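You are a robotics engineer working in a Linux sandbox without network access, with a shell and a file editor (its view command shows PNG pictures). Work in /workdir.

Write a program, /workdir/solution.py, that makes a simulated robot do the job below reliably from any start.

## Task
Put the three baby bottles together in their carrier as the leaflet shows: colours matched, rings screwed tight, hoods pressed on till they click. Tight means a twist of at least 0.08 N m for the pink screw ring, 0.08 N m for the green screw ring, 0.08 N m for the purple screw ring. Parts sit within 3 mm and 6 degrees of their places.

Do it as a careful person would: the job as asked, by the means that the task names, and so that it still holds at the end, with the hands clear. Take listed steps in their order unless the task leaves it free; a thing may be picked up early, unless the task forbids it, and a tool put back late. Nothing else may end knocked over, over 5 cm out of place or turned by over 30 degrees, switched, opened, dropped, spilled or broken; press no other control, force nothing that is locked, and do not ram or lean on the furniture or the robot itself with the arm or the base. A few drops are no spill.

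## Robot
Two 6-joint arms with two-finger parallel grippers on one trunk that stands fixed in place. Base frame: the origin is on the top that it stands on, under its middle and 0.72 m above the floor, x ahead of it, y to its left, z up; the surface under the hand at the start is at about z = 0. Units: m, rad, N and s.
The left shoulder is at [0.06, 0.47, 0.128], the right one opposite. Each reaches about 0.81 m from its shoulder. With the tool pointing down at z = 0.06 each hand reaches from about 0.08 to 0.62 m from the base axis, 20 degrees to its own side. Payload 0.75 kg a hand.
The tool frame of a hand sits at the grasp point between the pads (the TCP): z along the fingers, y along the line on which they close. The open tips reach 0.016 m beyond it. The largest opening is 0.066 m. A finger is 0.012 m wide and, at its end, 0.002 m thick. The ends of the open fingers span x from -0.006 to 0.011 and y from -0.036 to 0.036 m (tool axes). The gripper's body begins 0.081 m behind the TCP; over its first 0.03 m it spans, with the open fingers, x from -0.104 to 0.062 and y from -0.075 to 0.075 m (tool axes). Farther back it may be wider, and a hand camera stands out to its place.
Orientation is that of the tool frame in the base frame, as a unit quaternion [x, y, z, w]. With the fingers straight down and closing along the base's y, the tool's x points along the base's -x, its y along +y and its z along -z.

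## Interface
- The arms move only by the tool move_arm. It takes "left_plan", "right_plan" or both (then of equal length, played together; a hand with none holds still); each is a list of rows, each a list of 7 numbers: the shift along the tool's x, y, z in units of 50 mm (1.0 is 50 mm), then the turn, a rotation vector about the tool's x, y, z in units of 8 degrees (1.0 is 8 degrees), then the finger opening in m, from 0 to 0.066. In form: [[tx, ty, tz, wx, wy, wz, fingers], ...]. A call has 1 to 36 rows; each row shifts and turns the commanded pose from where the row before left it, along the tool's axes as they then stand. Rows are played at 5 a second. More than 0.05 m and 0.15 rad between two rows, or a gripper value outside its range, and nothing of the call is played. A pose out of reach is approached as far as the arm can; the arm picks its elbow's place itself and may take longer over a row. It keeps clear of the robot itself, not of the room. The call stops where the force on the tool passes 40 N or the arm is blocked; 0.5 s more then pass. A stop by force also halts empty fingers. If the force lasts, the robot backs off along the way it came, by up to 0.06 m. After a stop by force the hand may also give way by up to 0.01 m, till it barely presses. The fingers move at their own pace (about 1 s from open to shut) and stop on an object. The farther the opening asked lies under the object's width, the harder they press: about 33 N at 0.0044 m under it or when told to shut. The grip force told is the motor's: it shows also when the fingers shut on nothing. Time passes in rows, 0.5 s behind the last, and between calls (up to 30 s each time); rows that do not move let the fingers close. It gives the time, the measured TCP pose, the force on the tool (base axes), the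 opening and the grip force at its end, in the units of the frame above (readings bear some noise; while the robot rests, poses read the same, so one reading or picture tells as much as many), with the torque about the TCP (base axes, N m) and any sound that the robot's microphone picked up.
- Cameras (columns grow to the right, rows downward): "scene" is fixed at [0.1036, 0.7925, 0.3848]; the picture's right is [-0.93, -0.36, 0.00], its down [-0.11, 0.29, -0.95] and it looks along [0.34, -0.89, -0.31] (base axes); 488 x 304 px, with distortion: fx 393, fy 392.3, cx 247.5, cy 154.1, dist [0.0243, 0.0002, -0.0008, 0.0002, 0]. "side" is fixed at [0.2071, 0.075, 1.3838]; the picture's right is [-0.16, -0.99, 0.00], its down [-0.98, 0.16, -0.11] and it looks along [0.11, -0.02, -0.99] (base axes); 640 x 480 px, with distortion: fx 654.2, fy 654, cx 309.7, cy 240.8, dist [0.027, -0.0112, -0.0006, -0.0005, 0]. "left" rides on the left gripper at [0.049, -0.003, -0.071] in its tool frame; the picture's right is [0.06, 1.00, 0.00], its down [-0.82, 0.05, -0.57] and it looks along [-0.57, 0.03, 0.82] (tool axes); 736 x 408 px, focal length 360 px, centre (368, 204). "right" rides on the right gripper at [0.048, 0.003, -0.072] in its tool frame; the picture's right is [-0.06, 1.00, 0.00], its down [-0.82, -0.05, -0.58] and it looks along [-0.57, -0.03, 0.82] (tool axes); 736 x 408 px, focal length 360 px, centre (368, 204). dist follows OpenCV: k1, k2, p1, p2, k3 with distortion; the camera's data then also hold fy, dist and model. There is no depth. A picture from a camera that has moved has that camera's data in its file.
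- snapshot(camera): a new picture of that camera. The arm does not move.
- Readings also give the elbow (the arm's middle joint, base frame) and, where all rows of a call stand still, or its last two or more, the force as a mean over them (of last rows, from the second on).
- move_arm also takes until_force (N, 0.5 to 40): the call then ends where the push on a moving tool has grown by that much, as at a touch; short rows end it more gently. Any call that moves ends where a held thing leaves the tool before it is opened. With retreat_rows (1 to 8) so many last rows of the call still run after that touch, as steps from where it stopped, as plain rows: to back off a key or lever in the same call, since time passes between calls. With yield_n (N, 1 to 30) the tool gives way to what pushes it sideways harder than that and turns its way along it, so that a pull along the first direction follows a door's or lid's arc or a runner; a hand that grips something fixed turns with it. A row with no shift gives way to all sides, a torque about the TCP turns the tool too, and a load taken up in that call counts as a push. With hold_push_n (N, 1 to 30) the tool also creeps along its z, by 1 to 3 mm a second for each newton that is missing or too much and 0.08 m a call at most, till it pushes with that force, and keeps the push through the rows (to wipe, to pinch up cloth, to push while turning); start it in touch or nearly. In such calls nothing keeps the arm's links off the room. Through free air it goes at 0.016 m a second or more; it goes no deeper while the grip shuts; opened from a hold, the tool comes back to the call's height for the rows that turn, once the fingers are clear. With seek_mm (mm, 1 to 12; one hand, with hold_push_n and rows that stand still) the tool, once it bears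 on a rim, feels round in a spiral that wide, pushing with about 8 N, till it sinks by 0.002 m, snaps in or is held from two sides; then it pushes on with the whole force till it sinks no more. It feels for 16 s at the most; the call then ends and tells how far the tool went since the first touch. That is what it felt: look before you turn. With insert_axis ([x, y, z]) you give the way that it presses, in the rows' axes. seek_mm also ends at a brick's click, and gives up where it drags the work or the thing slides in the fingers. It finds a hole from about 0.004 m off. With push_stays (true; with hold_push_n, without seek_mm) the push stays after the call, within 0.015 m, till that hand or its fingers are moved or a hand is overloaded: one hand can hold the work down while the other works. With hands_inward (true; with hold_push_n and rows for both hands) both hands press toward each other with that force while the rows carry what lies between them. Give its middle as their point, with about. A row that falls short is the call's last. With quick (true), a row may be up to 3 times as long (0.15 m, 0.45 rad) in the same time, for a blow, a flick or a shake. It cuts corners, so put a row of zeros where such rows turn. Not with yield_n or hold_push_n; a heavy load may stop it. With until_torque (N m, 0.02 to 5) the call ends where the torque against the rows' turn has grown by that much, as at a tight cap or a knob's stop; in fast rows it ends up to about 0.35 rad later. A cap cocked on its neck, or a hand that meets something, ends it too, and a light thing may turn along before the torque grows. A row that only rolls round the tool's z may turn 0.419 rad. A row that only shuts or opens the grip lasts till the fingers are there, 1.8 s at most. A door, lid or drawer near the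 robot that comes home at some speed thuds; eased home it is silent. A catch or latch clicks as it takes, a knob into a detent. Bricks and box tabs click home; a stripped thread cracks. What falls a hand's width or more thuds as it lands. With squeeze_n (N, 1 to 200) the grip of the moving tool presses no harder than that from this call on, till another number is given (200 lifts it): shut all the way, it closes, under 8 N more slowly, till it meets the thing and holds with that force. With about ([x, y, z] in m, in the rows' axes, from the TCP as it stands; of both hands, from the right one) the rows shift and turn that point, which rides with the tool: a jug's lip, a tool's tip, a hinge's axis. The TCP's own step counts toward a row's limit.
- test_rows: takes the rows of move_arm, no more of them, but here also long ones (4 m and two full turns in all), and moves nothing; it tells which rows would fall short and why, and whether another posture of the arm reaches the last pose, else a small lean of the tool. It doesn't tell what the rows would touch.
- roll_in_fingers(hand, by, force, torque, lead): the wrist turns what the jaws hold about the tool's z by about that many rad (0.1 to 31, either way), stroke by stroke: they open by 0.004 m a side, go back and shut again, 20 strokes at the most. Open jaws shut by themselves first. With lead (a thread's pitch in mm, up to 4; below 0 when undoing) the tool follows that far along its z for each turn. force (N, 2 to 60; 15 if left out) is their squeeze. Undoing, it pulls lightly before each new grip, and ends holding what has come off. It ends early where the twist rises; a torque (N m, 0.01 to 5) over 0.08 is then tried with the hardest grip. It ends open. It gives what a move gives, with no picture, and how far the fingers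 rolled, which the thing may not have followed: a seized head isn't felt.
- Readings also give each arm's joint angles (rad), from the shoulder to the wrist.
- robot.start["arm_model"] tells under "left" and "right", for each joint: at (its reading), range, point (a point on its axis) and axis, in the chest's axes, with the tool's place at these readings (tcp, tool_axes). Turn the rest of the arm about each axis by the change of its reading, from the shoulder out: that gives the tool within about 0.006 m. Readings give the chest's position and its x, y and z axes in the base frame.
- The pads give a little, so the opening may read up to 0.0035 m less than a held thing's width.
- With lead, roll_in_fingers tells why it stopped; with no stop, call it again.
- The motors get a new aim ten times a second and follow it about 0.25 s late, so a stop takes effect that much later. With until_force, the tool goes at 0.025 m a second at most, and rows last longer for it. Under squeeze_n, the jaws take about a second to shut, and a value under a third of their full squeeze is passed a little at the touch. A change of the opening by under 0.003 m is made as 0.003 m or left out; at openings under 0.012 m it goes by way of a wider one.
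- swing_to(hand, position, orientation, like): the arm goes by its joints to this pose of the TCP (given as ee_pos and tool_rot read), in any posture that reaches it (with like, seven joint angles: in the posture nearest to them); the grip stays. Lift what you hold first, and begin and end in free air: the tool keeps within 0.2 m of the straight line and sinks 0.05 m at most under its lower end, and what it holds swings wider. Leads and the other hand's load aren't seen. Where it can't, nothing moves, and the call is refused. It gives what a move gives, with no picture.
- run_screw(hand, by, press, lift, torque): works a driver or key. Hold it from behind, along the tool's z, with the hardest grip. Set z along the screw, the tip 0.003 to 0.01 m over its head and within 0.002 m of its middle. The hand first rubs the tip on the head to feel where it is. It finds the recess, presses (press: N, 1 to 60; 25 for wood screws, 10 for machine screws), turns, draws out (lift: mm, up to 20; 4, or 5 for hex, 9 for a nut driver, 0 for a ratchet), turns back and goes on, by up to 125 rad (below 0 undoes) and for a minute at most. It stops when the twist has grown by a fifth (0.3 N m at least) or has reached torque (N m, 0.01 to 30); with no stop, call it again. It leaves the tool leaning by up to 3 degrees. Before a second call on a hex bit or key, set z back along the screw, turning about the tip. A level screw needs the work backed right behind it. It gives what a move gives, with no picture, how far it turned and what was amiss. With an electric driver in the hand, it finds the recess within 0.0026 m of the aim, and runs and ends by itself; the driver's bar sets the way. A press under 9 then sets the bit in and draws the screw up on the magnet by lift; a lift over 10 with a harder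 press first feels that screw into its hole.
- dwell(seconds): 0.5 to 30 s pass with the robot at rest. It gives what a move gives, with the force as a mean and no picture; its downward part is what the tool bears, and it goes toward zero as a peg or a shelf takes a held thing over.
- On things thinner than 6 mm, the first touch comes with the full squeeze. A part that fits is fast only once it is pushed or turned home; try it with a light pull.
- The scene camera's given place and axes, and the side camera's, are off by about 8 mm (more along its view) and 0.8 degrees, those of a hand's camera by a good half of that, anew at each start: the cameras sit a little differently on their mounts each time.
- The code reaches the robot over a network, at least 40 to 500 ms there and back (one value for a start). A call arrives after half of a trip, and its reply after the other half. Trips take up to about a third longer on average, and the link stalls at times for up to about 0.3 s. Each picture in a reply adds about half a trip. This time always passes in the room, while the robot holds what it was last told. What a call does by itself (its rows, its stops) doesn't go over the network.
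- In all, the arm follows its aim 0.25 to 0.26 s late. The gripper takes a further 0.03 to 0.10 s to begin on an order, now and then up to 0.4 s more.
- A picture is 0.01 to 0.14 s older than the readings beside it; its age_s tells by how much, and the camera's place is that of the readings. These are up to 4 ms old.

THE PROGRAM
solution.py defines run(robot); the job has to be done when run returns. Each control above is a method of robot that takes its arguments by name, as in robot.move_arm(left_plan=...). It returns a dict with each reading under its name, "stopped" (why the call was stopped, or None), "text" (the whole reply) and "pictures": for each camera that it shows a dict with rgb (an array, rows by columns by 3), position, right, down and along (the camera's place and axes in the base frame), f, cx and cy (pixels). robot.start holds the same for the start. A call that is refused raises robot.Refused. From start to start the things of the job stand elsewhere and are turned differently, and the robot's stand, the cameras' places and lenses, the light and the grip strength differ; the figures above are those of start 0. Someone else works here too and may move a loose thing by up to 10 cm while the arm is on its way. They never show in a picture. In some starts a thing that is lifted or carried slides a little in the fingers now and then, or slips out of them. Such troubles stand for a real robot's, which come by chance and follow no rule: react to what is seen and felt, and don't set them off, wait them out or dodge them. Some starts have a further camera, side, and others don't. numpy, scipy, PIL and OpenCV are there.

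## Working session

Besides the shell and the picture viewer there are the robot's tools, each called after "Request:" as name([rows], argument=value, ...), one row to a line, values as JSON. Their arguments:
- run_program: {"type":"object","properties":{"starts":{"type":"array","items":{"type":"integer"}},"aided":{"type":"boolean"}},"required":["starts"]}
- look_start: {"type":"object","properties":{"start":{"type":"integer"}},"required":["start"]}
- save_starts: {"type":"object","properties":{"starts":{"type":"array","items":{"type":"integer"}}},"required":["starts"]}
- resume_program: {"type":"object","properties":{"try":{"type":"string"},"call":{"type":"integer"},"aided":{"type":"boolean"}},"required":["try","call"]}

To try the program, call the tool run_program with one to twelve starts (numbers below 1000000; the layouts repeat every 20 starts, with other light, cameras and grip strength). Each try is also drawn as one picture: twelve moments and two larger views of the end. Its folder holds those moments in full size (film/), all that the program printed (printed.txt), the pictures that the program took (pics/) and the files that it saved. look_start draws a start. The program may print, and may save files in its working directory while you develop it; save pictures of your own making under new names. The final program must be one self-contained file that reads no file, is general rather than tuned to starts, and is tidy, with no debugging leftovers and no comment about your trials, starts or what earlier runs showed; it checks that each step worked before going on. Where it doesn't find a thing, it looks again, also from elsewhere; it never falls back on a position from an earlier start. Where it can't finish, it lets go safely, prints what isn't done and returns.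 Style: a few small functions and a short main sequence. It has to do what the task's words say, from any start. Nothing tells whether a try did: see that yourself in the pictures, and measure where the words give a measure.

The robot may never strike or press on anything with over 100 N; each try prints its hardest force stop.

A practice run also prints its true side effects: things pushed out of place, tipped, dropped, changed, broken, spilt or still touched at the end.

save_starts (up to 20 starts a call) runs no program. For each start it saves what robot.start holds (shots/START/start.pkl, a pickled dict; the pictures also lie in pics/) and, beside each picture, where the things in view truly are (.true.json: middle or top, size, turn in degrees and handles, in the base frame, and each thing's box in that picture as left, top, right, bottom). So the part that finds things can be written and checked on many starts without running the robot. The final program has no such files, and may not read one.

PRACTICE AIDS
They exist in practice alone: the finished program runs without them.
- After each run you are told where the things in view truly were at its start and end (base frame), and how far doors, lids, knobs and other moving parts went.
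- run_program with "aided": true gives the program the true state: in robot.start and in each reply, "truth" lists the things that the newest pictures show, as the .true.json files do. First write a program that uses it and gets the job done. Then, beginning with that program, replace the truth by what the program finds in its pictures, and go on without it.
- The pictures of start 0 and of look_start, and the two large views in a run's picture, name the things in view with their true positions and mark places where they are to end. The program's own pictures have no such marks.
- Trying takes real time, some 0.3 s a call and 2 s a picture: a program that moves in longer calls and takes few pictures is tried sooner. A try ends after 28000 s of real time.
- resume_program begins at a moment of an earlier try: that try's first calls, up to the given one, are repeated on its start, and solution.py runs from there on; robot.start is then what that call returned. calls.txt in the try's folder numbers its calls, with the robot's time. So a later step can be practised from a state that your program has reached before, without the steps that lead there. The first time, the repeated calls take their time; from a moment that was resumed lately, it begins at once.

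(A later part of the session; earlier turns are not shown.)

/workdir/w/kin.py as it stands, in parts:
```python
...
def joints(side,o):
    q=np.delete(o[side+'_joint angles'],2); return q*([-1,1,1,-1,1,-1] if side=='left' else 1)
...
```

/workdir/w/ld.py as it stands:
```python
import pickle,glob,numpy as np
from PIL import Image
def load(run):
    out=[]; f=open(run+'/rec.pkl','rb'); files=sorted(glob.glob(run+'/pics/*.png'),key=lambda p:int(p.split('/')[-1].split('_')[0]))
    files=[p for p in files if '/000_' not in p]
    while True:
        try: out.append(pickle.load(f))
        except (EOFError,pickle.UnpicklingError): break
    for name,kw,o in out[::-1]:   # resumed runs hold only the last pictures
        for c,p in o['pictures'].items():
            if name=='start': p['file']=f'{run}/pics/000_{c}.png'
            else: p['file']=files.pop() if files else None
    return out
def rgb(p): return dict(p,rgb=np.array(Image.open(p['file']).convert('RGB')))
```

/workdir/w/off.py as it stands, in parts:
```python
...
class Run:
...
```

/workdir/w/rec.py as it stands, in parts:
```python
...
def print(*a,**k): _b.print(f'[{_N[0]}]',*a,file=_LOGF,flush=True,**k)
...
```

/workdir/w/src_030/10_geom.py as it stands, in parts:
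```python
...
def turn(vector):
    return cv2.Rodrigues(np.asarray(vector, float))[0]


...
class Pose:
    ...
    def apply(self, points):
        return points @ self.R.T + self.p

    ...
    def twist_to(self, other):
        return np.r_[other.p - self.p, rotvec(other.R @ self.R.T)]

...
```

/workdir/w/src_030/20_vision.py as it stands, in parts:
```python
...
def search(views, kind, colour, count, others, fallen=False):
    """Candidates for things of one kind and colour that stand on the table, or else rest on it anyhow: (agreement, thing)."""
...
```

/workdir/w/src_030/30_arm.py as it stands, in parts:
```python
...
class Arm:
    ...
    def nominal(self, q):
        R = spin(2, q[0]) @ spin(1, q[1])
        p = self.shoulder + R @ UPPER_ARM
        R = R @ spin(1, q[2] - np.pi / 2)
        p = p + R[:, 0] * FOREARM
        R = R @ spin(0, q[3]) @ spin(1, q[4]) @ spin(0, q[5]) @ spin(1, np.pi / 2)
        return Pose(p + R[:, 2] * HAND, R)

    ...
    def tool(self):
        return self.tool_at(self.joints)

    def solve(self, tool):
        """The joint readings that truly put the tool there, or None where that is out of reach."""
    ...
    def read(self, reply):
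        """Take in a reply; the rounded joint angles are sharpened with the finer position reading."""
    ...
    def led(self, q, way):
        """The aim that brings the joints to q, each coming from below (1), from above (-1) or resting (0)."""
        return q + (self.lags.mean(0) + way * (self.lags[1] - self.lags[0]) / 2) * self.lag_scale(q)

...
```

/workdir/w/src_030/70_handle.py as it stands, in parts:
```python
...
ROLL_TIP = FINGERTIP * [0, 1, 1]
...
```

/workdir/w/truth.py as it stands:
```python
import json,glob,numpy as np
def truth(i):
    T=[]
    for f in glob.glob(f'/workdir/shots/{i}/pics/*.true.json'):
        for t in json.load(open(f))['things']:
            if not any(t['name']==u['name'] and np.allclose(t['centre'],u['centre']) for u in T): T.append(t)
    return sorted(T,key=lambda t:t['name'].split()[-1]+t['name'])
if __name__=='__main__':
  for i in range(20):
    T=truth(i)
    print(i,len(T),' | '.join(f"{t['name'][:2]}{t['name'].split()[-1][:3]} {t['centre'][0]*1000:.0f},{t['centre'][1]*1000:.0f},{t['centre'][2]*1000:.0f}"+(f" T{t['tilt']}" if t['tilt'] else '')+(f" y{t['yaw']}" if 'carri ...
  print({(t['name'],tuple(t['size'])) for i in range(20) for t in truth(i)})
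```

```bash
cd /workdir; awk -F'[][]' '$2>=470 && $2<=586' runs/030_start18/log.txt | cut -c1-150 | grep -v 'peck\|found\|on stack' | head -70; echo ======; awk -F'[][]' '$2>=610 && $2<=703' runs/030_start23/log.txt | cut -c1-150 | grep -v 'peck\|found\|on stack' | head -70
```

```text
[471]   stroke 1080 [0.11 0.19 0.16 0.1 ]
[475]   locate purple ring 0.89 [382.5 -97.5 109.1] moved [-0.4 -0.9 -0.7] 0.6
[475]   SEAT purple ring purple [ 0.9 -0.7] 0.6
[475]   SEAT green ring green [ 205.9 -102.4] 0.5
[477]   locate green ring 0.95 [ 398.4 -213.2    7.8] moved [0.1 0.7 0.4] 0.2
[477]   SEAT green ring green [ 205.2 -102. ] 0.2
[477] CARRY green ring to green right -8 1.4 direct
[479]   locate green ring 0.96 [ 398.2 -213.3    7.9] moved [-0.2 -0.1  0.1] 0.1
[483]   at grip [ 0.4  0.3 -0.3] 0.4
[485]   gripped 48.6 27.1
[487]   hold green ring 0.92 48.6 [0.3 0.  0. ] 0.1
[489]   stack amber teat 0.88 [-0.7 -0.1  0. ]
[491]   hold green ring 0.93 48.6 [ 0. -0. -0.] 0.0
[495]   lowered [ 0.3 -0.  21. ] 0.1
[499]     push 5.0 [ 0.6 -0.1  4.3] [-2.1, -2.0, 4.5]
[501]   hold green ring 0.85 48.2 [-0.   0.   0.3] 0.1
[506]   locate green ring 0.89 [381.4  -9.  113.8] moved [-1.2 -0.4 -0.5] 0.4
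[506]   SEAT green ring green [1.2 4. ] 0.4
[506] SCREW right 6.0 7
[513]     turn 14 [-0.7 -2.  -0.7] 0.01 [3.8, 3.6, 9.5] 48.2
[514]     turn 14 [-0.7 -1.  -1.9] -0.02 [-0.5, -1.6, 13.5] 48.2
[515]     turn 14 [-0.5 -1.  -2.2] 0.02 [-4.6, -7.4, 12.6] 48.2
[516]     turn 14 [-0.4 -0.9 -2. ] 0.04 [-3.8, -7.3, 12.7] 48.2
[518]   stroke 90 [0.11]
[523]     turn 20 [-0.5 -3.5 -2.8] 0.02 [9.1, 11.4, 17.4] 48.2
[524]     turn 20 [-1.  -1.7 -4.8] -0.04 [-5.1, -9.3, 15.4] 47.9
[525]     turn 20 [-1.1 -1.5 -5. ] 0.01 [-4.9, -9.4, 16.7] 47.9
[526]     turn 20 [-1.4 -0.9 -5.2] 0.01 [-6.5, -9.5, 16.5] 47.9
[528]   stroke 180 [0.11 0.13]
[533]     turn 20 [-1.  -2.4 -0.7] 0.01 [3.9, 4.1, 13.9] 49.0
[534]     turn 20 [ 0.3 -1.8 -2.1] -0.02 [-4.0, -8.0, 15.5] 49.0
[535]     turn 20 [ 0.9 -1.5 -3.6] 0.02 [-3.8, -9.2, 13.6] 48.6
[536]     turn 20 [ 0.4 -1.  -5.5] 0.03 [-3.6, -10.2, 14.4] 48.6
[538]   stroke 270 [0.11 0.13 0.13]
[543]     turn 20 [-0.8 -2.6 -0.2] 0.01 [10.2, 10.9, 17.5] 48.6
[544]     turn 20 [-0.6 -2.3 -3.3] 0.01 [2.4, 0.6, 19.1] 47.9
[545]     turn 20 [-0.3 -1.3 -3.7] -0.0 [-2.3, -5.5, 17.7] 47.9
[546]     turn 20 [-0.4 -1.2 -3.9] -0.01 [-4.8, -9.5, 16.3] 47.9
[548]   stroke 360 [0.11 0.13 0.13 0.15]
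[553]     turn 20 [-1.2 -2.8  0.3] 0.04 [10.2, 12.0, 16.6] 49.0
[554]     turn 20 [ 0.1 -1.5 -1. ] 0.02 [-5.1, -9.0, 15.4] 49.0
[555]     turn 20 [ 0.5 -1.5 -1.5] -0.02 [-3.6, -9.2, 15.3] 49.0
[556]     turn 20 [ 0.8 -1.4 -2.5] 0.0 [-4.2, -9.6, 15.8] 49.0
[558]   stroke 450 [0.11 0.13 0.13 0.15 0.13]
[563]     turn 20 [-1.1 -2.4  0.4] 0.0 [8.9, 11.6, 17.0] 47.9
[564]     turn 20 [-0.1 -1.9 -0.9] -0.02 [-0.8, -1.9, 17.6] 47.9
[565]     turn 20 [-0.  -1.8 -1.2] 0.09 [-4.0, -9.0, 15.1] 47.9
[566]     turn 20 [ 0.6 -1.7 -1.6] 0.11 [-2.4, -8.6, 14.5] 47.9
[568]   stroke 540 [0.11 0.13 0.13 0.15 0.13 0.14]
[574]     turn 20 [-2.6 -4.3 -0.3] 0.1 [9.2, 10.0, 15.6] 47.9
[575]     turn 20 [-2.2 -2.9 -4.6] 0.09 [3.1, 1.7, 18.1] 47.9
[576]     turn 20 [ -5.2  -1.8 -11.5] 0.03 [0.5, 0.3, 16.9] 47.2
[578]   stroke 630 [0.11 0.13 0.13 0.15 0.13 0.14 0.14]
[584]     turn 20 [-2.5 -4.1 -2.5] 0.22 [9.9, 11.6, 16.2] 47.9
[585]     turn 20 [-2.1 -3.  -6.4] 0.11 [-4.3, -9.3, 14.7] 47.9
[586]     turn 20 [ -6.   -3.1 -16.2] -0.01 [-5.1, -8.6, 13.0] 46.8
======
[610]   hold green ring 0.89 48.8 [0.  0.  0.2] 1.0
[615]   locate green ring 0.97 [386.5  -5.9 114. ] moved [-1.   0.5 -0.3] 0.1
[615]   SEAT green ring green [1.1 4.2] 0.1
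[615] SCREW right 6.0 5
[622]     turn 14 [ 0.1 -0.7  0.7] -0.03 [9.8, 11.0, 11.9] 48.8
[623]     turn 14 [ 0.2 -0.8  0.4] -0.02 [5.5, 7.4, 9.9] 48.8
[624]     turn 14 [-0.3 -0.8  0.4] 0.01 [7.6, 9.7, 10.5] 48.8
[625]     turn 14 [ 0.4 -0.1  0.1] -0.01 [-4.3, -9.2, 11.7] 48.8
[627]   stroke 60 [0.15]
[632]     turn 20 [ 0.1 -1.1  0.5] -0.0 [-2.0, -3.7, 9.3] 48.5
[633]     turn 20 [-0.  -1.3  0.4] 0.0 [8.3, 11.7, 16.2] 48.5
[634]     turn 20 [ 1.2 -0.1 -0.5] -0.01 [-1.1, -3.2, 18.4] 48.5
[635]     turn 20 [ 1.4 -0.3 -0.8] 0.04 [-3.0, -6.4, 17.4] 48.5
[637]   stroke 120 [0.15 0.12]
[650]     turn 20 [ 0.1 -0.7  3.6] -0.03 [5.0, 4.9, 14.4] 48.2
[651]     turn 20 [-0.1 -1.2  3.7] 0.05 [9.5, 10.5, 16.0] 47.9
[652]     turn 20 [ 0.8 -0.6  3.2] 0.01 [-3.0, -6.3, 14.1] 47.9
[653]     turn 20 [ 1.2 -0.2  2.7] 0.0 [-5.0, -10.7, 14.9] 47.9
[655]   stroke 180 [0.15 0.12 0.14]
[668]     turn 20 [-0.  -0.9  5.9] -0.02 [3.2, 3.5, 14.0] 48.8
[669]     turn 20 [ 0.3 -0.9  5.7] -0.04 [8.6, 10.2, 16.6] 48.8
[670]     turn 20 [ 0.1 -1.5  5.7] 0.01 [6.3, 8.8, 16.3] 48.8
[671]     turn 20 [2.  0.  4.8] 0.01 [-5.7, -10.7, 15.5] 48.8
[673]   stroke 240 [0.15 0.12 0.14 0.1 ]
[686]     turn 20 [ 0.4 -0.9  4.5] 0.01 [9.1, 10.0, 17.4] 48.5
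[687]     turn 20 [ 0.4 -1.   4.3] 0.02 [9.4, 10.3, 15.5] 48.5
[688]     turn 20 [-0.  -1.8  4.5] 0.03 [3.1, 2.8, 12.8] 48.5
[689]     turn 20 [ 1.3 -0.4  3.3] -0.0 [-5.0, -9.8, 15.4] 48.5
[691]   stroke 300 [0.15 0.12 0.14 0.1  0.12]
```

```bash
cd /workdir; cat w/off.py; cat w/jt.py
```

```text
import sys; sys.path.insert(0,'/workdir/w')
from lib import *
import lib, time
from ld import load,rgb
from truth import truth
np.set_printoptions(precision=4,suppress=True,linewidth=200)
class Fake:
    def __init__(s,start): s.start=start
    def snapshot(s,camera): return {'pictures':{camera:rgb(s.next['pictures'][camera])}}
def views_of(run,calib=None):
    R=load(run); f=Fake(R[0][2]); arms=[Arm(f,'left'),Arm(f,'right')]; V=[]
    if calib is not None:
        for a,c in zip(arms,calib): a.calibration=c.copy()
    for k,(name,kw,o) in enumerate(R[1:]):
        if name=='snapshot':
            a=arms[kw['camera']=='right']; f.next=o; v=a.look(); v.file=o['pictures'][kw['camera']]['file']; v.call=k+1; V.append(v)
        else:
            for a in arms: a.read(o)
    return arms,V
def draw(view,things,others=(),scale=1,box=None):
    im=np.clip(view.image*255/np.percentile(view.image,99.5),0,255).astype(np.uint8)
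    x0,y0,x1,y1=box or (0,0,*view.size)
    im=cv2.resize(im[y0:y1,x0:x1],None,fx=scale,fy=scale,interpolation=cv2.INTER_CUBIC)
    for t in things:
        for p in view.visible_contour(t,[o for o in (*others,*things) if o is not t])[1]:
            u=np.round((p-[x0,y0]+.5)*scale-.5).astype(int)
            if 0<=u[0]<im.shape[1] and 0<=u[1]<im.shape[0]: cv2.circle(im,tuple(map(int,u)),0 if scale<3 else 1,(255,255,0),-1)
    return im
def crop(view,things,others=(),half=60,size=300,marks=True):
    c=np.round(view.project(np.mean([t.middle for t in things],0))).astype(int); c=np.clip(c,half,view.size-half)
    return cv2.resize(draw(view,things if marks else [],others,max(1,round(size/2/half)),(c[0]-half,c[1]-half,c[0]+half,c[1]+half)),(size,size),interpolation=cv2.INTER_AREA)
def show(ims,cols):
    h=max(i.shape[0] for i in ims); w=max(i.shape[1] for i in ims); M=np.zeros((h*((len(ims)+cols-1)//cols),w*cols,3),np.uint8)
    for k,i in enumerate(ims): M[k//cols*h:k//cols*h+i.shape[0],k%cols*w:k%cols*w+i.shape[1]]=i
    cv2.imwrite('/workdir/w/a.png',M[...,::-1])
import pickle
def states(run):
    f=open(run+'/state.pkl','rb'); out=[]
    while True:
        try: out.append(pickle.load(f))
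        except EOFError: return out
def untup(t): return Thing(t[0],t[1],Pose(t[2],t[3]),None if t[4] is None else Pose(*t[4]),*t[5:])
class Run:
    def __init__(s,run):
        import glob
        s.dir=run if '/' in run else glob.glob(f'/workdir/runs/{run}')[0]; s.R=load(s.dir); s.S=states(s.dir); s.f=Fake(s.R[0][2]); s.arms=[Arm(s.f,'left'),Arm(s.f,'right')]
        for a,d in zip(s.arms,s.S[-1]['arms']): a.calibration=d['calibration'].copy(); a.given_mount=Pose(*d['given']); a.shoulder=d['shoulder']
    def view(s,call):
        name,kw,o=s.R[call]; a=s.arms[kw['camera']=='right']
        a.read(next(r[2] for r in s.R[call::-1] if r[0]!='snapshot')); s.f.next=o; v=a.look(); v.call=call; return v
    def case(s,st):
        th=untup(st['thing']) if st['thing'] else None
        oth=[untup(t) for t in st['loose']+[u for k in st['stacks'].values() for u in k] if th is None or not np.allclose(t[2],th.pose.p)]
        return th,[s.view(c) for c in st['views']],oth
    def at(s,call): return s.case([st for st in s.S if st['call']==call and st['views']][-1])
def label(im,t): cv2.putText(im,str(t),(3,14),0,.5,(255,255,255),1); return im
def bench_at(r,call,tag=None):
    st=[s for s in r.S if s['call']<=call and (tag is None or s['tag']==tag)][-1]
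    b=Bench(r.f); b.carrier=st['carrier']; b.floor=MAT_TOP; b.loose=[untup(t) for t in st['loose']]; b.stacks={c:[untup(t) for t in s] for c,s in st['stacks'].items()}
    last=next(x[2] for x in r.R[call::-1] if x[0]!='snapshot')
    for a,d in zip(b.arms,st['arms']): a.calibration=d['calibration']; a.lags=d['lags']; a.read(last); a.held=d['held'] and untup(d['held'])
    th=st['thing'] and next((t for t in b.things if np.allclose(t.pose.p,st['thing'][2])),None)
    return b,th
# jt.py RUN side first last : joints, commanded pose increments
from off import *
r=Run(sys.argv[1]); a=r.arms[sys.argv[2]=='right']; c0,c1=int(sys.argv[3]),int(sys.argv[4])
np.set_printoptions(precision=1,suppress=True,linewidth=200)
cmd=None; prev=None; cal=a.calibration.copy()
def ik(p):
    a.calibration=0*cal; q=a.solve(p); a.calibration=cal; return q
for k,(name,kw,o) in enumerate(r.R[:c1+1]):
    if name=='swing_to' and kw['hand']==a.side: cmd=Pose(np.array(kw['position']),Rotation.from_quat(kw['orientation']).as_matrix())
    if name=='move_arm' and a.side+'_plan' in kw and cmd is not None:
        for row in kw[a.side+'_plan']: cmd=cmd@Pose(np.array(row[:3])*.05,turn(np.radians(np.array(row[3:6])*8)))
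        if k>=c0:
            a.read(o); q=ik(cmd)
            if prev is not None: print(k,len(kw[a.side+'_plan']),'daim',(q-prev[1])*1e3,'dq',(a.joints-prev[0])*1e3,'lead',(q-a.joints)*1e3,'dtip',(a.tool.apply(FINGERTIP)-prev[2])*1e3)
            prev=(a.joints.copy(),q,a.tool.apply(FINGERTIP))
```

```bash
cd /workdir/w; python3 jt.py 030_start23 right 626 652 | cut -c1-220; python3 jt.py 030_start23 right 727 739| cut -c1-220; python3 - <<'EOF'
from off import *
r=Run('030_start23'); a=r.arms[1]
print(a.calibration*1000)
for c in (621,631,640,649,737,738):
    a.read(r.R[c][2]); print(c,r.R[c][0],a.joints,a.opening,a.tool.apply(ROLL_TIP)*1000)
EOF
```

```text
627 1 daim [0. 0. 0. 0. 0. 0.] dq [-0.3  1.2 -7.  -0.1  8.3  0. ] lead [  2.5 -29.8  15.   -3.2 -13.   -1. ] dtip [-0.1 -0.6  1.4]
628 14 daim [  -42.8    -5.9    16.8   106.    -18.6 -1081.3] dq [  -37.6   -12.9    27.6   102.8   -25.9 -1077. ] lead [ -2.7 -22.8   4.3  -0.1  -5.6  -5.3] dtip [ 1.9 -0.5 -1. ]
629 1 daim [0. 0. 0. 0. 0. 0.] dq [ -0.8   6.1 -10.5   2.4   1.8   0. ] lead [ -2.  -28.9  14.8  -2.5  -7.4  -5.3] dtip [ 0.8  1.2 -0.2]
631 4 daim [ 4.3 46.3 13.7 -2.1 15.7  8.3] dq [-0.4  1.2 -1.9 -0.1  4.5  0. ] lead [ 2.7 16.2 30.4 -4.4  3.8  3. ] dtip [-0.1 -0.7 -0.1]
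632 4 daim [ 12.7 -45.6  50.7 -24.8 -28.8 270.9] dq [  7.2 -27.1  48.9 -22.9 -31.4 264. ] lead [ 8.2 -2.3 32.2 -6.3  6.3  9.9] dtip [-1.2 -2.   0.3]
633 5 daim [ 10.7  -5.    8.3 -26.7  -6.7 271.3] dq [ 10.7  -3.9   7.4 -28.1  -5.2 272. ] lead [ 8.2 -3.3 33.2 -4.9  4.8  9.2] dtip [-0.7  0.1 -0.1]
634 5 daim [ 10.7  31.4 -18.6 -26.7   6.  271.3] dq [ 10.4  14.2 -22.7 -28.9  11.2 269. ] lead [ 8.5 13.9 37.3 -2.7 -0.3 11.5] dtip [ 0.8  1.7 -1. ]
635 5 daim [  9.8  14.6 -23.8 -24.7  19.6 269.8] dq [  8.4  14.  -24.8 -23.2  21.3 274. ] lead [ 9.9 14.5 38.3 -4.2 -2.   7.3] dtip [-0.2  0.4 -0.3]
636 4 daim [ -7.6 -39.5 -37.1   1.    2.2  -4.3] dq [  0.2   8.6 -15.2   0.1   9.4   0. ] lead [  2.1 -33.5  16.5  -3.3  -9.2   3. ] dtip [ 0.3  0.6 -0.2]
637 1 daim [0. 0. 0. 0. 0. 0.] dq [ 0.1 -0.2  0.1  0.   0.2  0. ] lead [  2.  -33.3  16.4  -3.4  -9.4   3. ] dtip [-0.1  0.   0.1]
638 14 daim [  -40.5    -2.2     6.7   104.1    -8.  -1087.3] dq [  -37.7    -9.3    12.2   104.7   -11.  -1079. ] lead [ -0.8 -26.3  10.9  -4.1  -6.3  -5.3] dtip [ 1.4 -0.7  1.6]
639 2 daim [  3.1  -9.2 -12.1   0.5  14.1   8.3] dq [ -0.5   1.7 -18.8  -0.2  22.9  -2. ] lead [  2.9 -37.2  17.6  -3.4 -15.    5. ] dtip [-0.6 -1.5  4.6]
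640 2 daim [-0.5  1.7  3.7  1.9 -0.5 -2. ] dq [ 0.4 -0.4  1.3  0.1 -7.   0. ] lead [  1.9 -35.1  20.   -1.6  -8.5   3. ] dtip [ 0.6  1.2 -0. ]
641 2 daim [ 0.4 -0.4  0.9 -1.3 -0.8 -0. ] dq [-0.1 -0.4  4.1 -0.  -3.7  0. ] lead [  2.5 -35.1  16.9  -2.9  -5.7   3. ] dtip [ 0.1  0.  -1. ]
642 2 daim [-0.1 -0.4  0.7  0.4 -0.7  0. ] dq [ 0.   0.1  0.1 -0.  -0.   0. ] lead [  2.3 -35.7  17.5  -2.4  -6.3   3. ] dtip [-0.  -0.  -0.1]
643 2 daim [ 0.   0.1 -0.3 -0.   0.2  0. ] dq [-0.  -0.4  1.1  0.  -0.8  0. ] lead [  2.3 -35.1  16.1  -2.4  -5.3   3. ] dtip [-0.  -0.  -0.1]
644 2 daim [-0.  -0.4  0.8  0.  -0.7  0. ] dq [ 0.1 -0.1  0.1  0.   0.2  0. ] lead [  2.2 -35.5  16.8  -2.5  -6.1   3. ] dtip [-0.1  0.  -0. ]
645 2 daim [ 0.1 -0.1  0.1 -0.4 -0.1 -0. ] dq [-0.1  0.1  0.2 -0.   0.2  0. ] lead [  2.4 -35.6  16.7  -2.9  -6.4   3. ] dtip [ 0.  -0.1 -0.1]
646 2 daim [-0.1  0.1 -0.1  0.3  0.1 -0. ] dq [0. 0. 0. 0. 0. 0.] lead [  2.3 -35.5  16.5  -2.6  -6.3   3. ] dtip [0. 0. 0.]
647 1 daim [0. 0. 0. 0. 0. 0.] dq [-0.1  0.1  0.2 -0.   0.2  0. ] lead [  2.4 -35.6  16.3  -2.5  -6.5   3. ] dtip [ 0.  -0.1 -0.1]
649 4 daim [-0.1 52.8 12.4 -2.1 15.   0. ] dq [  0.9   8.7 -16.   -1.7  15.5   0. ] lead [ 1.4  8.5 44.8 -2.9 -7.1  3. ] dtip [-0.5 -0.3 -0.2]
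650 5 daim [ 14.1 -41.4  43.1 -26.3 -26.8 273.3] dq [  8.6 -23.5  43.6 -25.1 -31.6 266. ] lead [ 6.9 -9.3 44.3 -4.1 -2.3 10.2] dtip [-0.8 -0.9 -0. ]
651 5 daim [ 10.7  -5.2   9.9 -26.7  -8.  271. ] dq [ 10.2  -6.1  10.8 -27.3  -6.7 274. ] lead [ 7.4 -8.4 43.5 -3.5 -3.7  7.2] dtip [-0.8 -0.2  0.1]
652 4 daim [ 10.7  18.4 -10.1 -26.7   6.7 270.9] dq [ 10.5   9.3 -15.2 -29.8   8.  270. ] lead [ 7.5  0.7 48.6 -0.3 -5.1  8.1] dtip [ 0.5  1.  -0.5]
728 14 daim [  -43.4    -5.9    29.    108.5   -31.1 -1081.3] dq [  -37.8   -15.9    49.3   107.4   -50.7 -1069. ] lead [ -3.6 -30.   17.5  -2.3  -9.4  -9.3] dtip [ 2.2  1.3 -5.7]
729 2 daim [  5.9  -5.6 -18.6  -7.2  19.4  12.3] dq [ -0.2   4.3 -30.2  -7.1  24.7  -2. ] lead [  2.5 -39.8  29.   -2.5 -14.7   5. ] dtip [ 1.3 -1.   6.6]
730 2 daim [-0.2  4.2 -1.7  1.5  4.1 -2. ] dq [ 0.1  3.3 -9.1 -2.  10.9  0. ] lead [  2.2 -38.9  36.4   0.9 -21.6   3. ] dtip [-0.2 -0.8  0.8]
731 2 daim [ 0.1  3.3 -6.3 -0.3  5.3  0. ] dq [ 0.  -0.9  2.2  0.  -3.4  0. ] lead [  2.3 -34.7  27.9   0.6 -12.8   3. ] dtip [ 0.2  0.3 -0.1]
732 2 daim [ 0.  -0.9  1.7 -0.1 -1.4  0. ] dq [0.1 0.2 0.2 0.  0.1 0. ] lead [  2.2 -35.8  29.4   0.5 -14.4   3. ] dtip [-0.1 -0.  -0.2]
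733 2 daim [ 0.1  0.2 -0.4 -0.3  0.3 -0. ] dq [ 0.   0.3  0.1 -0.  -0.   0. ] lead [  2.3 -35.8  28.9   0.2 -14.    3. ] dtip [-0.  -0.  -0.2]
734 2 daim [ 0.   0.3 -0.5 -0.   0.4  0. ] dq [ 0.3  0.1 -0.5  0.1 -0.7  2. ] lead [  2.1 -35.7  28.8   0.1 -12.9   1. ] dtip [-0.   0.3  0.1]
735 2 daim [ 0.3  0.1 -0.2 -0.7  0.1  2. ] dq [ 0.   0.3  0.1 -0.  -0.   0. ] lead [  2.3 -35.8  28.5  -0.6 -12.7   3. ] dtip [-0.  -0.  -0.2]
736 2 daim [ 0.   0.3 -0.5 -0.   0.4  0. ] dq [ 0.1 -0.5  1.3  0.  -0.6  0. ] lead [  2.2 -35.1  26.7  -0.7 -11.7   3. ] dtip [-0.1 -0.  -0.1]
737 1 daim [0. 0. 0. 0. 0. 0.] dq [ 2.2 -2.4  2.2 -0.6 -3.6  1. ] lead [ -0.  -32.7  24.6  -0.1  -8.2   2. ] dtip [-0.7  1.   0.7]
[  0.9953   4.443   -0.4385  23.7429 -41.3118 -37.6918  -1.4709  -0.3995   2.298    1.3059   1.4806   0.0175   1.2689   0.2443  11.42    -3.7542  -4.2976]
621 move_arm [ 0.9346  0.773   0.6788  0.0299  1.6408 -0.503 ] 0.0488 [386.9915  -5.0704 122.5852]
631 move_arm [ 0.9353  0.7731  0.6802  0.0281  1.638  -0.501 ] 0.0485 [387.203   -4.8096 122.0881]
640 move_arm [ 0.9344  0.7706  0.6685  0.0298  1.6482 -0.503 ] 0.066 [387.2668  -4.9807 127.045 ]
649 move_arm [ 0.9351  0.7787  0.6583  0.028   1.6599 -0.503 ] 0.0482 [386.7905  -5.5372 125.4473]
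737 move_arm [ 0.94    0.7778  0.6458  0.0187  1.6628 -0.496 ] 0.0396 [387.0527  -3.87   129.7764]
738 dwell [ 0.94    0.7778  0.6462  0.0187  1.6624 -0.496 ] 0.0396 [387.0687  -3.8471 129.6771]
```

```bash
cd /workdir/w; cat > dr.py <<'EOF'
# dr.py RUN side c0 c1 every : commanded (dead reckoned) minus measured, Cartesian and joints
from off import *
r=Run(sys.argv[1]); a=r.arms[sys.argv[2]=='right']; c0,c1,minrows=int(sys.argv[3]),int(sys.argv[4]),int(sys.argv[5])
np.set_printoptions(precision=1,suppress=True,linewidth=200)
cmd=None; a.calibration*=0
for k,(name,kw,o) in enumerate(r.R[:c1+1]):
    if name=='swing_to' and kw['hand']==a.side:
        cmd=Pose(np.array(kw['position']),Rotation.from_quat(kw['orientation']).as_matrix()); print(k,'SWING')
    if name=='move_arm' and a.side+'_plan' in kw and cmd is not None:
        for row in kw[a.side+'_plan']: cmd=cmd@Pose(np.array(row[:3])*.05,turn(np.radians(np.array(row[3:6])*8)))
        if k>=c0 and len(kw[a.side+'_plan'])>=minrows:
            a.read(o); q=a.solve(cmd); tw=a.nominal(a.joints).twist_to(cmd)
            print(k,len(kw[a.side+'_plan']),'cart',tw*1e3,'lead',None if q is None else (q-a.joints)*1e3,'q3 %.2f'%a.joints[2],o[a.side+'_contact_force'])
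EOF
python3 dr.py 030_start23 right 380 860 12 | cut -c1-170
```

```text
1 SWING
160 SWING
386 12 cart [-1.2  2.3  3.   9.7 -3.8  3.1] lead [ 7.8 -5.8 -4.1 -1.2 -0.5  5.4] q3 2.35 [1.7, -0.1, 3.7]
398 23 cart [ -1.1   1.5  10.   15.8 -13.   -0.6] lead [  4.1 -12.3 -12.9  -1.3   4.9   4.4] q3 0.93 [-3.7, -6.1, -1.2]
425 15 cart [-0.3  5.6  7.6 16.9 -7.8 12.6] lead [  5.9  -6.8 -17.6  -2.1   5.3  -6.4] q3 1.85 [-1.9, -6.8, 0.2]
442 23 cart [  1.9   1.1  12.3  25.5 -11.9 -12. ] lead [ -2.2 -12.  -16.8   0.7   1.   10. ] q3 0.88 [-8.2, -14.5, -5.1]
466 18 cart [ -2.3  -0.9   5.   -2.5 -16.7   2.5] lead [ -1.8 -14.2  -7.9  -2.8   5.3  -5.1] q3 1.85 [4.5, 1.3, 3.8]
514 19 cart [ -1.2   2.1   9.9  20.3 -18.7  -2.1] lead [  5.8 -14.5  -9.6  -3.3  -3.1   7.5] q3 0.94 [-6.9, -11.0, -4.5]
529 18 cart [ -1.   -3.1  11.7  17.4 -16.7  -7.2] lead [ -2.  -28.    2.3  -2.2   1.7   5.5] q3 1.51 [4.0, 5.9, 2.6]
531 21 cart [ -1.9   2.1  10.8  15.3 -19.3   0.7] lead [  7.5 -14.8 -11.9  -4.3   2.7   6.2] q3 0.92 [-10.0, -11.5, -5.5]
533 36 cart [ -0.1   0.7  13.8  18.6 -19.8  11.4] lead [  2.3 -23.7  -7.2  -2.8   3.6  -9.1] q3 1.12 [-0.2, 0.9, -0.8]
534 20 cart [ -0.4   1.1  13.7  21.3 -17.1   8.8] lead [  1.8 -23.4  -7.4   1.    3.3  -7.2] q3 1.12 [1.5, 2.0, 0.9]
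546 36 cart [  0.2   1.2  14.3  21.5 -20.4   6.9] lead [  1.8 -23.3  -9.2  -1.3   2.8  -5.1] q3 1.12 [-1.4, -2.2, -2.3]
547 20 cart [ -1.1   0.1  14.3  15.7 -12.8   6.4] lead [  1.6 -22.6 -10.3   0.7  12.5  -5.2] q3 1.12 [5.1, 7.3, 2.1]
560 36 cart [  0.3   0.4  14.6  19.1 -20.2   6.2] lead [  1.1 -23.9  -9.1  -2.8   5.3  -5.1] q3 1.12 [-3.6, -4.1, -1.1]
561 20 cart [  0.9   1.   13.5  22.3 -23.    6.5] lead [  1.1 -23.5  -6.4  -2.7  -2.2  -5.2] q3 1.11 [-7.2, -8.0, -2.7]
576 22 cart [  3.6  -0.1   9.3   6.5 -20.5  -7.6] lead [ -2.4 -17.9  -7.4  -4.8   2.2   8.2] q3 1.76 [-8.1, -3.5, -0.4]
592 21 cart [ -1.1   0.2  11.3  18.9 -15.2  -4. ] lead [  3.  -19.2  -3.6  -3.1  -2.2   6.6] q3 1.01 [-7.5, -9.6, -4.3]
614 27 cart [ -2.7   0.6   7.   12.5 -12.7   3.7] lead [  6.3 -16.9   5.9  -3.7  -6.4   2.8] q3 1.15 [-2.3, -3.8, -0.1]
617 13 cart [  1.   -2.8  24.1  30.6 -27.7  -6.7] lead [ -2.1 -45.5   4.5  -6.1   0.4   3.8] q3 0.70 [11.7, 18.5, 3.2]
618 14 cart [  1.3  -0.8  11.1  18.5 -19.3   3.3] lead [ -1.1 -25.7  11.   -4.2 -11.5  -5.3] q3 0.69 [-11.6, -14.8, -4.8]
628 14 cart [  1.3  -0.8  11.5  19.3 -14.7   2.4] lead [ -2.7 -22.8   4.3  -0.1  -5.6  -5.3] q3 0.69 [-7.1, -10.8, -3.0]
638 14 cart [  0.5  -1.5  11.4  14.9 -16.5   3.8] lead [ -0.8 -26.3  10.9  -4.1  -6.3  -5.3] q3 0.69 [-5.1, -5.2, 0.2]
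656 14 cart [  1.1  -1.8  11.2  20.3 -13.8   5.1] lead [ -4.  -29.7  18.2   1.5 -12.7  -9.3] q3 0.68 [-9.0, -10.8, -3.1]
674 14 cart [  0.3  -2.7  11.3  16.9 -13.3   3.7] lead [ -3.2 -33.8  25.2  -0.2 -12.7  -7.3] q3 0.67 [-0.7, 0.1, 1.7]
692 14 cart [  1.5  -2.2  11.3  15.2 -14.9   5.2] lead [ -3.7 -25.3   9.5  -2.4  -5.1  -9.3] q3 0.69 [-8.6, -10.7, -3.3]
710 14 cart [  1.1  -2.5  11.3  16.4 -10.6   5.5] lead [ -4.8 -26.2  11.1   1.9  -4.2 -10.3] q3 0.69 [-5.0, -4.7, -0.8]
728 14 cart [  1.2  -2.6  11.5  16.1 -15.5   5.2] lead [ -3.6 -30.   17.5  -2.3  -9.4  -9.3] q3 0.68 [-11.1, -14.5, -4.4]
742 14 cart [ -6.7  -5.3  13.8   4.2 -22.7   0.6] lead [ -4.5 -32.4  -2.3  -5.6  11.7  -7.7] q3 0.88 [13.2, 5.0, 6.5]
754 14 cart [ -2.5  -4.4   5.   -8.1 -13.9  -6.5] lead [-14.2 -13.   -8.7  -8.7   7.6 -10. ] q3 1.86 [5.1, 1.2, 4.4]
768 22 cart [ -2.6  -1.4  14.9  16.3 -13.   -4.2] lead [  3.2 -14.4 -24.3  -2.9  18.4   4.9] q3 0.35 [4.5, 5.7, 3.5]
770 14 cart [-0.2 -4.1 10.5  9.6 -8.9  4.5] lead [ -3.8 -32.2  24.7  -0.8  -5.2  -8.6] q3 0.66 [3.5, 4.6, 3.5]
796 14 cart [ -3.3  -5.6   4.6  -5.8 -13.1  -6.7] lead [-22.6 -15.3  -5.7  -6.7   7.5 -17.6] q3 1.86 [4.2, 0.9, 4.5]
810 22 cart [-0.8 -0.3  0.3  4.4 -1.6 -1.4] lead [  0.6 -42.1  81.7   2.5 -43.8   6.7] q3 0.26 [-3.7, -6.3, 0.3]
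811 SWING
812 13 cart [  3.1   0.2   9.8  19.5 -11.  -14.4] lead [ -4.7  -7.6 -18.2   1.3   4.3   9.6] q3 0.72 [4.0, 4.8, 3.2]
813 14 cart [  3.3   0.5  10.7  20.5 -13.1   3.8] lead [ -5.   -8.2 -19.9   2.3   4.1  -8.4] q3 0.72 [-8.1, -10.9, -2.4]
824 14 cart [  4.1   0.1  10.   22.  -14.    2. ] lead [ -6.7  -9.7 -14.8   2.4  -1.3  -8.4] q3 0.71 [-12.8, -13.2, -5.0]
837 14 cart [  4.    0.2  10.1  19.1 -11.7   0.5] lead [ -6.4  -5.2 -23.4   2.5   6.5  -6.4] q3 0.72 [-12.3, -13.7, -4.7]
849 18 cart [  1.7  -2.2  13.9  21.5 -17.   -1.6] lead [ -5.1 -21.9  -7.7  -0.    2.1  -3.6] q3 1.18 [5.6, 8.2, 2.5]
851 17 cart [ 2.6 -1.1  3.4  4.9 -7.5 -3.9] lead [-5.7 -3.3 -6.1  2.1  0.5 -2.8] q3 1.84 [1.2, 1.0, 3.6]
```

```bash
cd /workdir/w; cat > dr2.py <<'EOF'
from off import *
np.set_printoptions(precision=1,suppress=True,linewidth=200)
for run in sys.argv[1:]:
  r=Run(run)
  for a in r.arms:
    cmd=None; a.calibration*=0; out=[]; way=np.zeros(6); turned=None
    for k,(name,kw,o) in enumerate(r.R):
        if name=='swing_to' and kw['hand']==a.side:
            cmd=Pose(np.array(kw['position']),Rotation.from_quat(kw['orientation']).as_matrix()); out.append((k,None))
        if name=='move_arm' and a.side+'_plan' in kw and cmd is not None:
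            q0=a.joints.copy(); qs=[]
            for row in kw[a.side+'_plan']:
                cmd=cmd@Pose(np.array(row[:3])*.05,turn(np.radians(np.array(row[3:6])*8))); qs.append(a.solve(cmd))
            a.read(o)
            if len(qs)>=6 and all(q is not None for q in qs) and a.joints[2]>0.8 and not o['stopped']:
                d=qs[-1]-qs[-4]
                if abs(d[:3]).min()>0.01 and abs(d[4])>.01:
                    way=np.where(abs(d)>.01,np.sign(d),0)
                    out.append((k,a.nominal(a.led(a.joints,way)).twist_to(cmd)*1e3))
    s=''; buf=[]
    for k,t in out+[(9999,None)]:
        if t is not None: buf.append(t); last=k
        if buf and (t is None or len(buf)==8):
            m=np.median(buf,0); s+=f' {last}:({m[0]:.1f},{m[1]:.1f},{m[2]:.1f}|{np.linalg.norm(m[3:]):.0f})'; buf=[]
        if t is None: s+=' SW'
    print(run,a.side,s)
EOF
python3 dr2.py 030_start23 030_start18 030_start28 030_start19
```

```text
030_start23 left  SW 32:(0.4,-0.1,-1.1|3) 500:(-0.2,-1.4,-0.2|7) 972:(-0.2,-1.1,0.7|5) 1127:(-0.1,-3.2,0.3|10) SW
030_start23 right  SW 59:(1.5,-0.0,0.0|1) SW 307:(0.3,0.8,1.1|1) 574:(-0.5,-0.1,0.9|3) 796:(-2.7,-2.8,1.0|8) SW 1040:(0.2,0.5,-1.1|9) SW
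030_start18 left  SW 32:(1.0,0.3,-1.2|4) 689:(2.0,0.9,-1.4|4) 1005:(1.8,1.1,-2.2|13) SW
030_start18 right  SW 59:(0.4,0.3,0.5|2) 688:(1.1,0.8,-1.3|5) 950:(4.5,-0.6,-6.4|10) SW
030_start28 left  SW 30:(1.1,0.1,0.2|4) 391:(1.1,-1.6,-1.1|4) 1005:(1.1,-1.5,-3.1|4) SW
030_start28 right  SW 154:(0.2,-0.4,0.1|3) 329:(-0.4,0.5,-0.5|4) 879:(-2.5,-1.2,-1.3|10) SW
030_start19 left  SW 24:(1.1,-0.7,-0.2|3) 220:(0.1,1.0,-1.7|7) 785:(-2.0,1.6,-2.5|7) 797:(-2.4,5.9,-1.1|9) SW
030_start19 right  SW 282:(1.8,-0.2,-1.6|7) 655:(0.4,-0.7,-0.3|5) 861:(2.2,-0.8,-0.9|13) SW
```

```bash
cd /workdir; python3 - <<'EOF'
import re,glob
for f in sorted(glob.glob('runs/026*/log.txt')+glob.glob('runs/030*/log.txt')):
    cur=None; out=[]
    for l in open(f):
        if 'SCREW' in l:
            cur=dict(h=' '.join(l.split()[2:]),z=[],t=[],zz=[]); out.append(cur)
        m=re.search(r'turn (\d+) \[([^\]]*)\] (\S+)',l)
        if m: cur['zz'].append(float(m[2].split()[2])); cur['t'].append(float(m[3]))
        if 'stroke' in l: cur['z'].append(min(cur['zz'])); cur['zz']=[]; cur['deg']=l.split()[2]
    for c in out: print(f[5:16],c['h'],c.get('deg'),'minz',[round(z) for z in c['z']],'last',c['t'][-5:])
EOF
```

```text
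026_start12 right 0.0 19 810 minz [-3, -8, -5] last [0.02, 0.09, 0.14, 0.16, 0.12]
026_start12 right 6.0 7 630 minz [-2, -5, -1, -4, 0, -1, -1] last [0.08, 0.11, 0.15, 0.2, 0.17]
026_start12 left 0.0 19 810 minz [-4, -4, -10] last [0.02, 0.09, 0.14, 0.19, 0.16]
026_start13 right 0.0 19 810 minz [-3, -5, -3] last [-0.0, 0.01, 0.15, 0.19, 0.18]
026_start13 right 9.0 9 720 minz [-3, -3, -5, -7, -6, -13] last [0.2, 0.2, 0.15, 0.29, 0.18]
026_start13 left 0.0 19 810 minz [-3, -4, -5] last [0.01, 0.08, 0.14, 0.17, 0.14]
026_start14 right 0.0 19 810 minz [-4, -8, -11] last [0.04, 0.07, 0.11, 0.21, 0.14]
026_start14 right 6.0 7 630 minz [-3, -3, -3, -2, 0, -2, -7] last [0.03, 0.07, 0.2, 0.16, 0.14]
026_start14 left 0.0 19 1080 minz [-2, -5, -11, -23] last [0.01, 0.11, 0.09, 0.12, 0.25]
026_start15 right 0.0 19 810 minz [-1, -4, -18] last [0.02, 0.11, 0.15, 0.22, 0.39]
026_start15 right 6.0 5 600 minz [4, 1, 0, 0, -6, 2, -3, -4, -7, -3] last [-0.08, -0.01, 0.13, 0.14, 0.12]
026_start15 left 0.0 19 810 minz [-1, -3, -10] last [0.05, 0.17, 0.19, 0.18, 0.23]
026_start16 right 0.0 19 810 minz [-1, -5, -4] last [0.06, 0.09, 0.31, 0.22, 0.25]
026_start16 right 6.0 7 720 minz [-3, 0, -8, -1, -8, -2, -10, -3] last [0.21, 0.12, 0.14, 0.2, 0.21]
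026_start16 left 0.0 19 810 minz [-4, -4, -2] last [0.06, 0.09, 0.21, 0.17, 0.14]
026_start17 right 0.0 19 810 minz [-4, -2, -1] last [0.1, 0.09, 0.13, 0.15, 0.19]
026_start17 right 6.0 7 630 minz [-3, -4, -4, -2, -2, -4, -11] last [-0.05, 0.11, 0.2, 0.14, 0.11]
026_start17 left 0.0 19 810 minz [-2, -5, -2] last [0.02, -0.0, 0.2, 0.2, 0.17]
030_start18 right 0.0 19 1080 minz [-4, -3, -10, -11] last [0.02, 0.1, 0.15, 0.1, 0.15]
030_start18 right 6.0 7 1350 minz [-2, -5, -6, -4, -2, -2, -12, -16, -17, -25, -21, -21, -24, -22, -20] last [0.19, 0.19, -0.02, 0.18, -0.01]
030_start18 right 6.0 7 90 minz [-3] last [0.17, 0.1, 0.11]
030_start18 left 0.0 19 810 minz [-3, -4, -8] last [0.04, 0.06, 0.16, 0.14, 0.15]
030_start19 right 0.0 19 810 minz [-2, -6, -2] last [0.07, 0.16, 0.16, 0.28, 0.2]
030_start19 right 6.0 9 720 minz [-3, -7, -2, -4, -5, -11] last [0.19, 0.2, 0.23, 0.21, 0.21]
030_start19 left 0.0 19 810 minz [-3, -1, -2] last [0.02, 0.12, 0.17, 0.18, 0.22]
030_start22 right 6.0 5 600 minz [-2, -2, -2, -2, -4, -2, -2, -3, -4, -3] last [0.05, 0.15, 0.21, 0.27, 0.2]
030_start22 left 0.0 19 810 minz [-2, -4, -1] last [0.02, 0.01, 0.14, 0.12, 0.16]
030_start22 right 0.0 19 810 minz [-4, -4, -3] last [0.07, 0.17, 0.32, 0.17, 0.27]
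030_start23 right 0.0 19 810 minz [-2, -2, -1] last [0.05, 0.13, 0.14, 0.18, 0.19]
030_start23 right 6.0 5 420 minz [0, -1, 3, 5, 3, 2, 4] last [0.0, 0.08, 0.04, 0.03, 0.01]
030_start23 right 6.0 5 None minz [] last []
030_start23 right 6.0 5 180 minz [-1, -3, -5] last [0.05, 0.08, 0.11, 0.18, 0.17]
030_start23 left 0.0 19 810 minz [-2, -6, -4] last [0.01, 0.09, 0.12, 0.19, 0.13]
030_start28 right 0.0 19 810 minz [-2, -6, -1] last [-0.0, 0.11, 0.18, 0.12, 0.22]
030_start28 right 6.0 7 810 minz [-1, -15, -2, -4, -4, -11, -14, -10, -8] last [0.22, 0.09, 0.27, 0.2, 0.11]
030_start28 left 0.0 19 810 minz [-4, -7, -6] last [0.05, 0.13, 0.19, 0.21, 0.22]
030_start29 right 0.0 19 810 minz [-2, -3, -2] last [0.03, 0.08, 0.13, 0.19, 0.2]
030_start29 right 0.0 19 810 minz [-3, -4, -2] last [-0.03, 0.13, 0.16, 0.18, 0.18]
030_start29 right 6.0 9 720 minz [0, 1, 2, 3, 1, 5] last [0.28, 0.12, 0.23, 0.21, 0.23]
```

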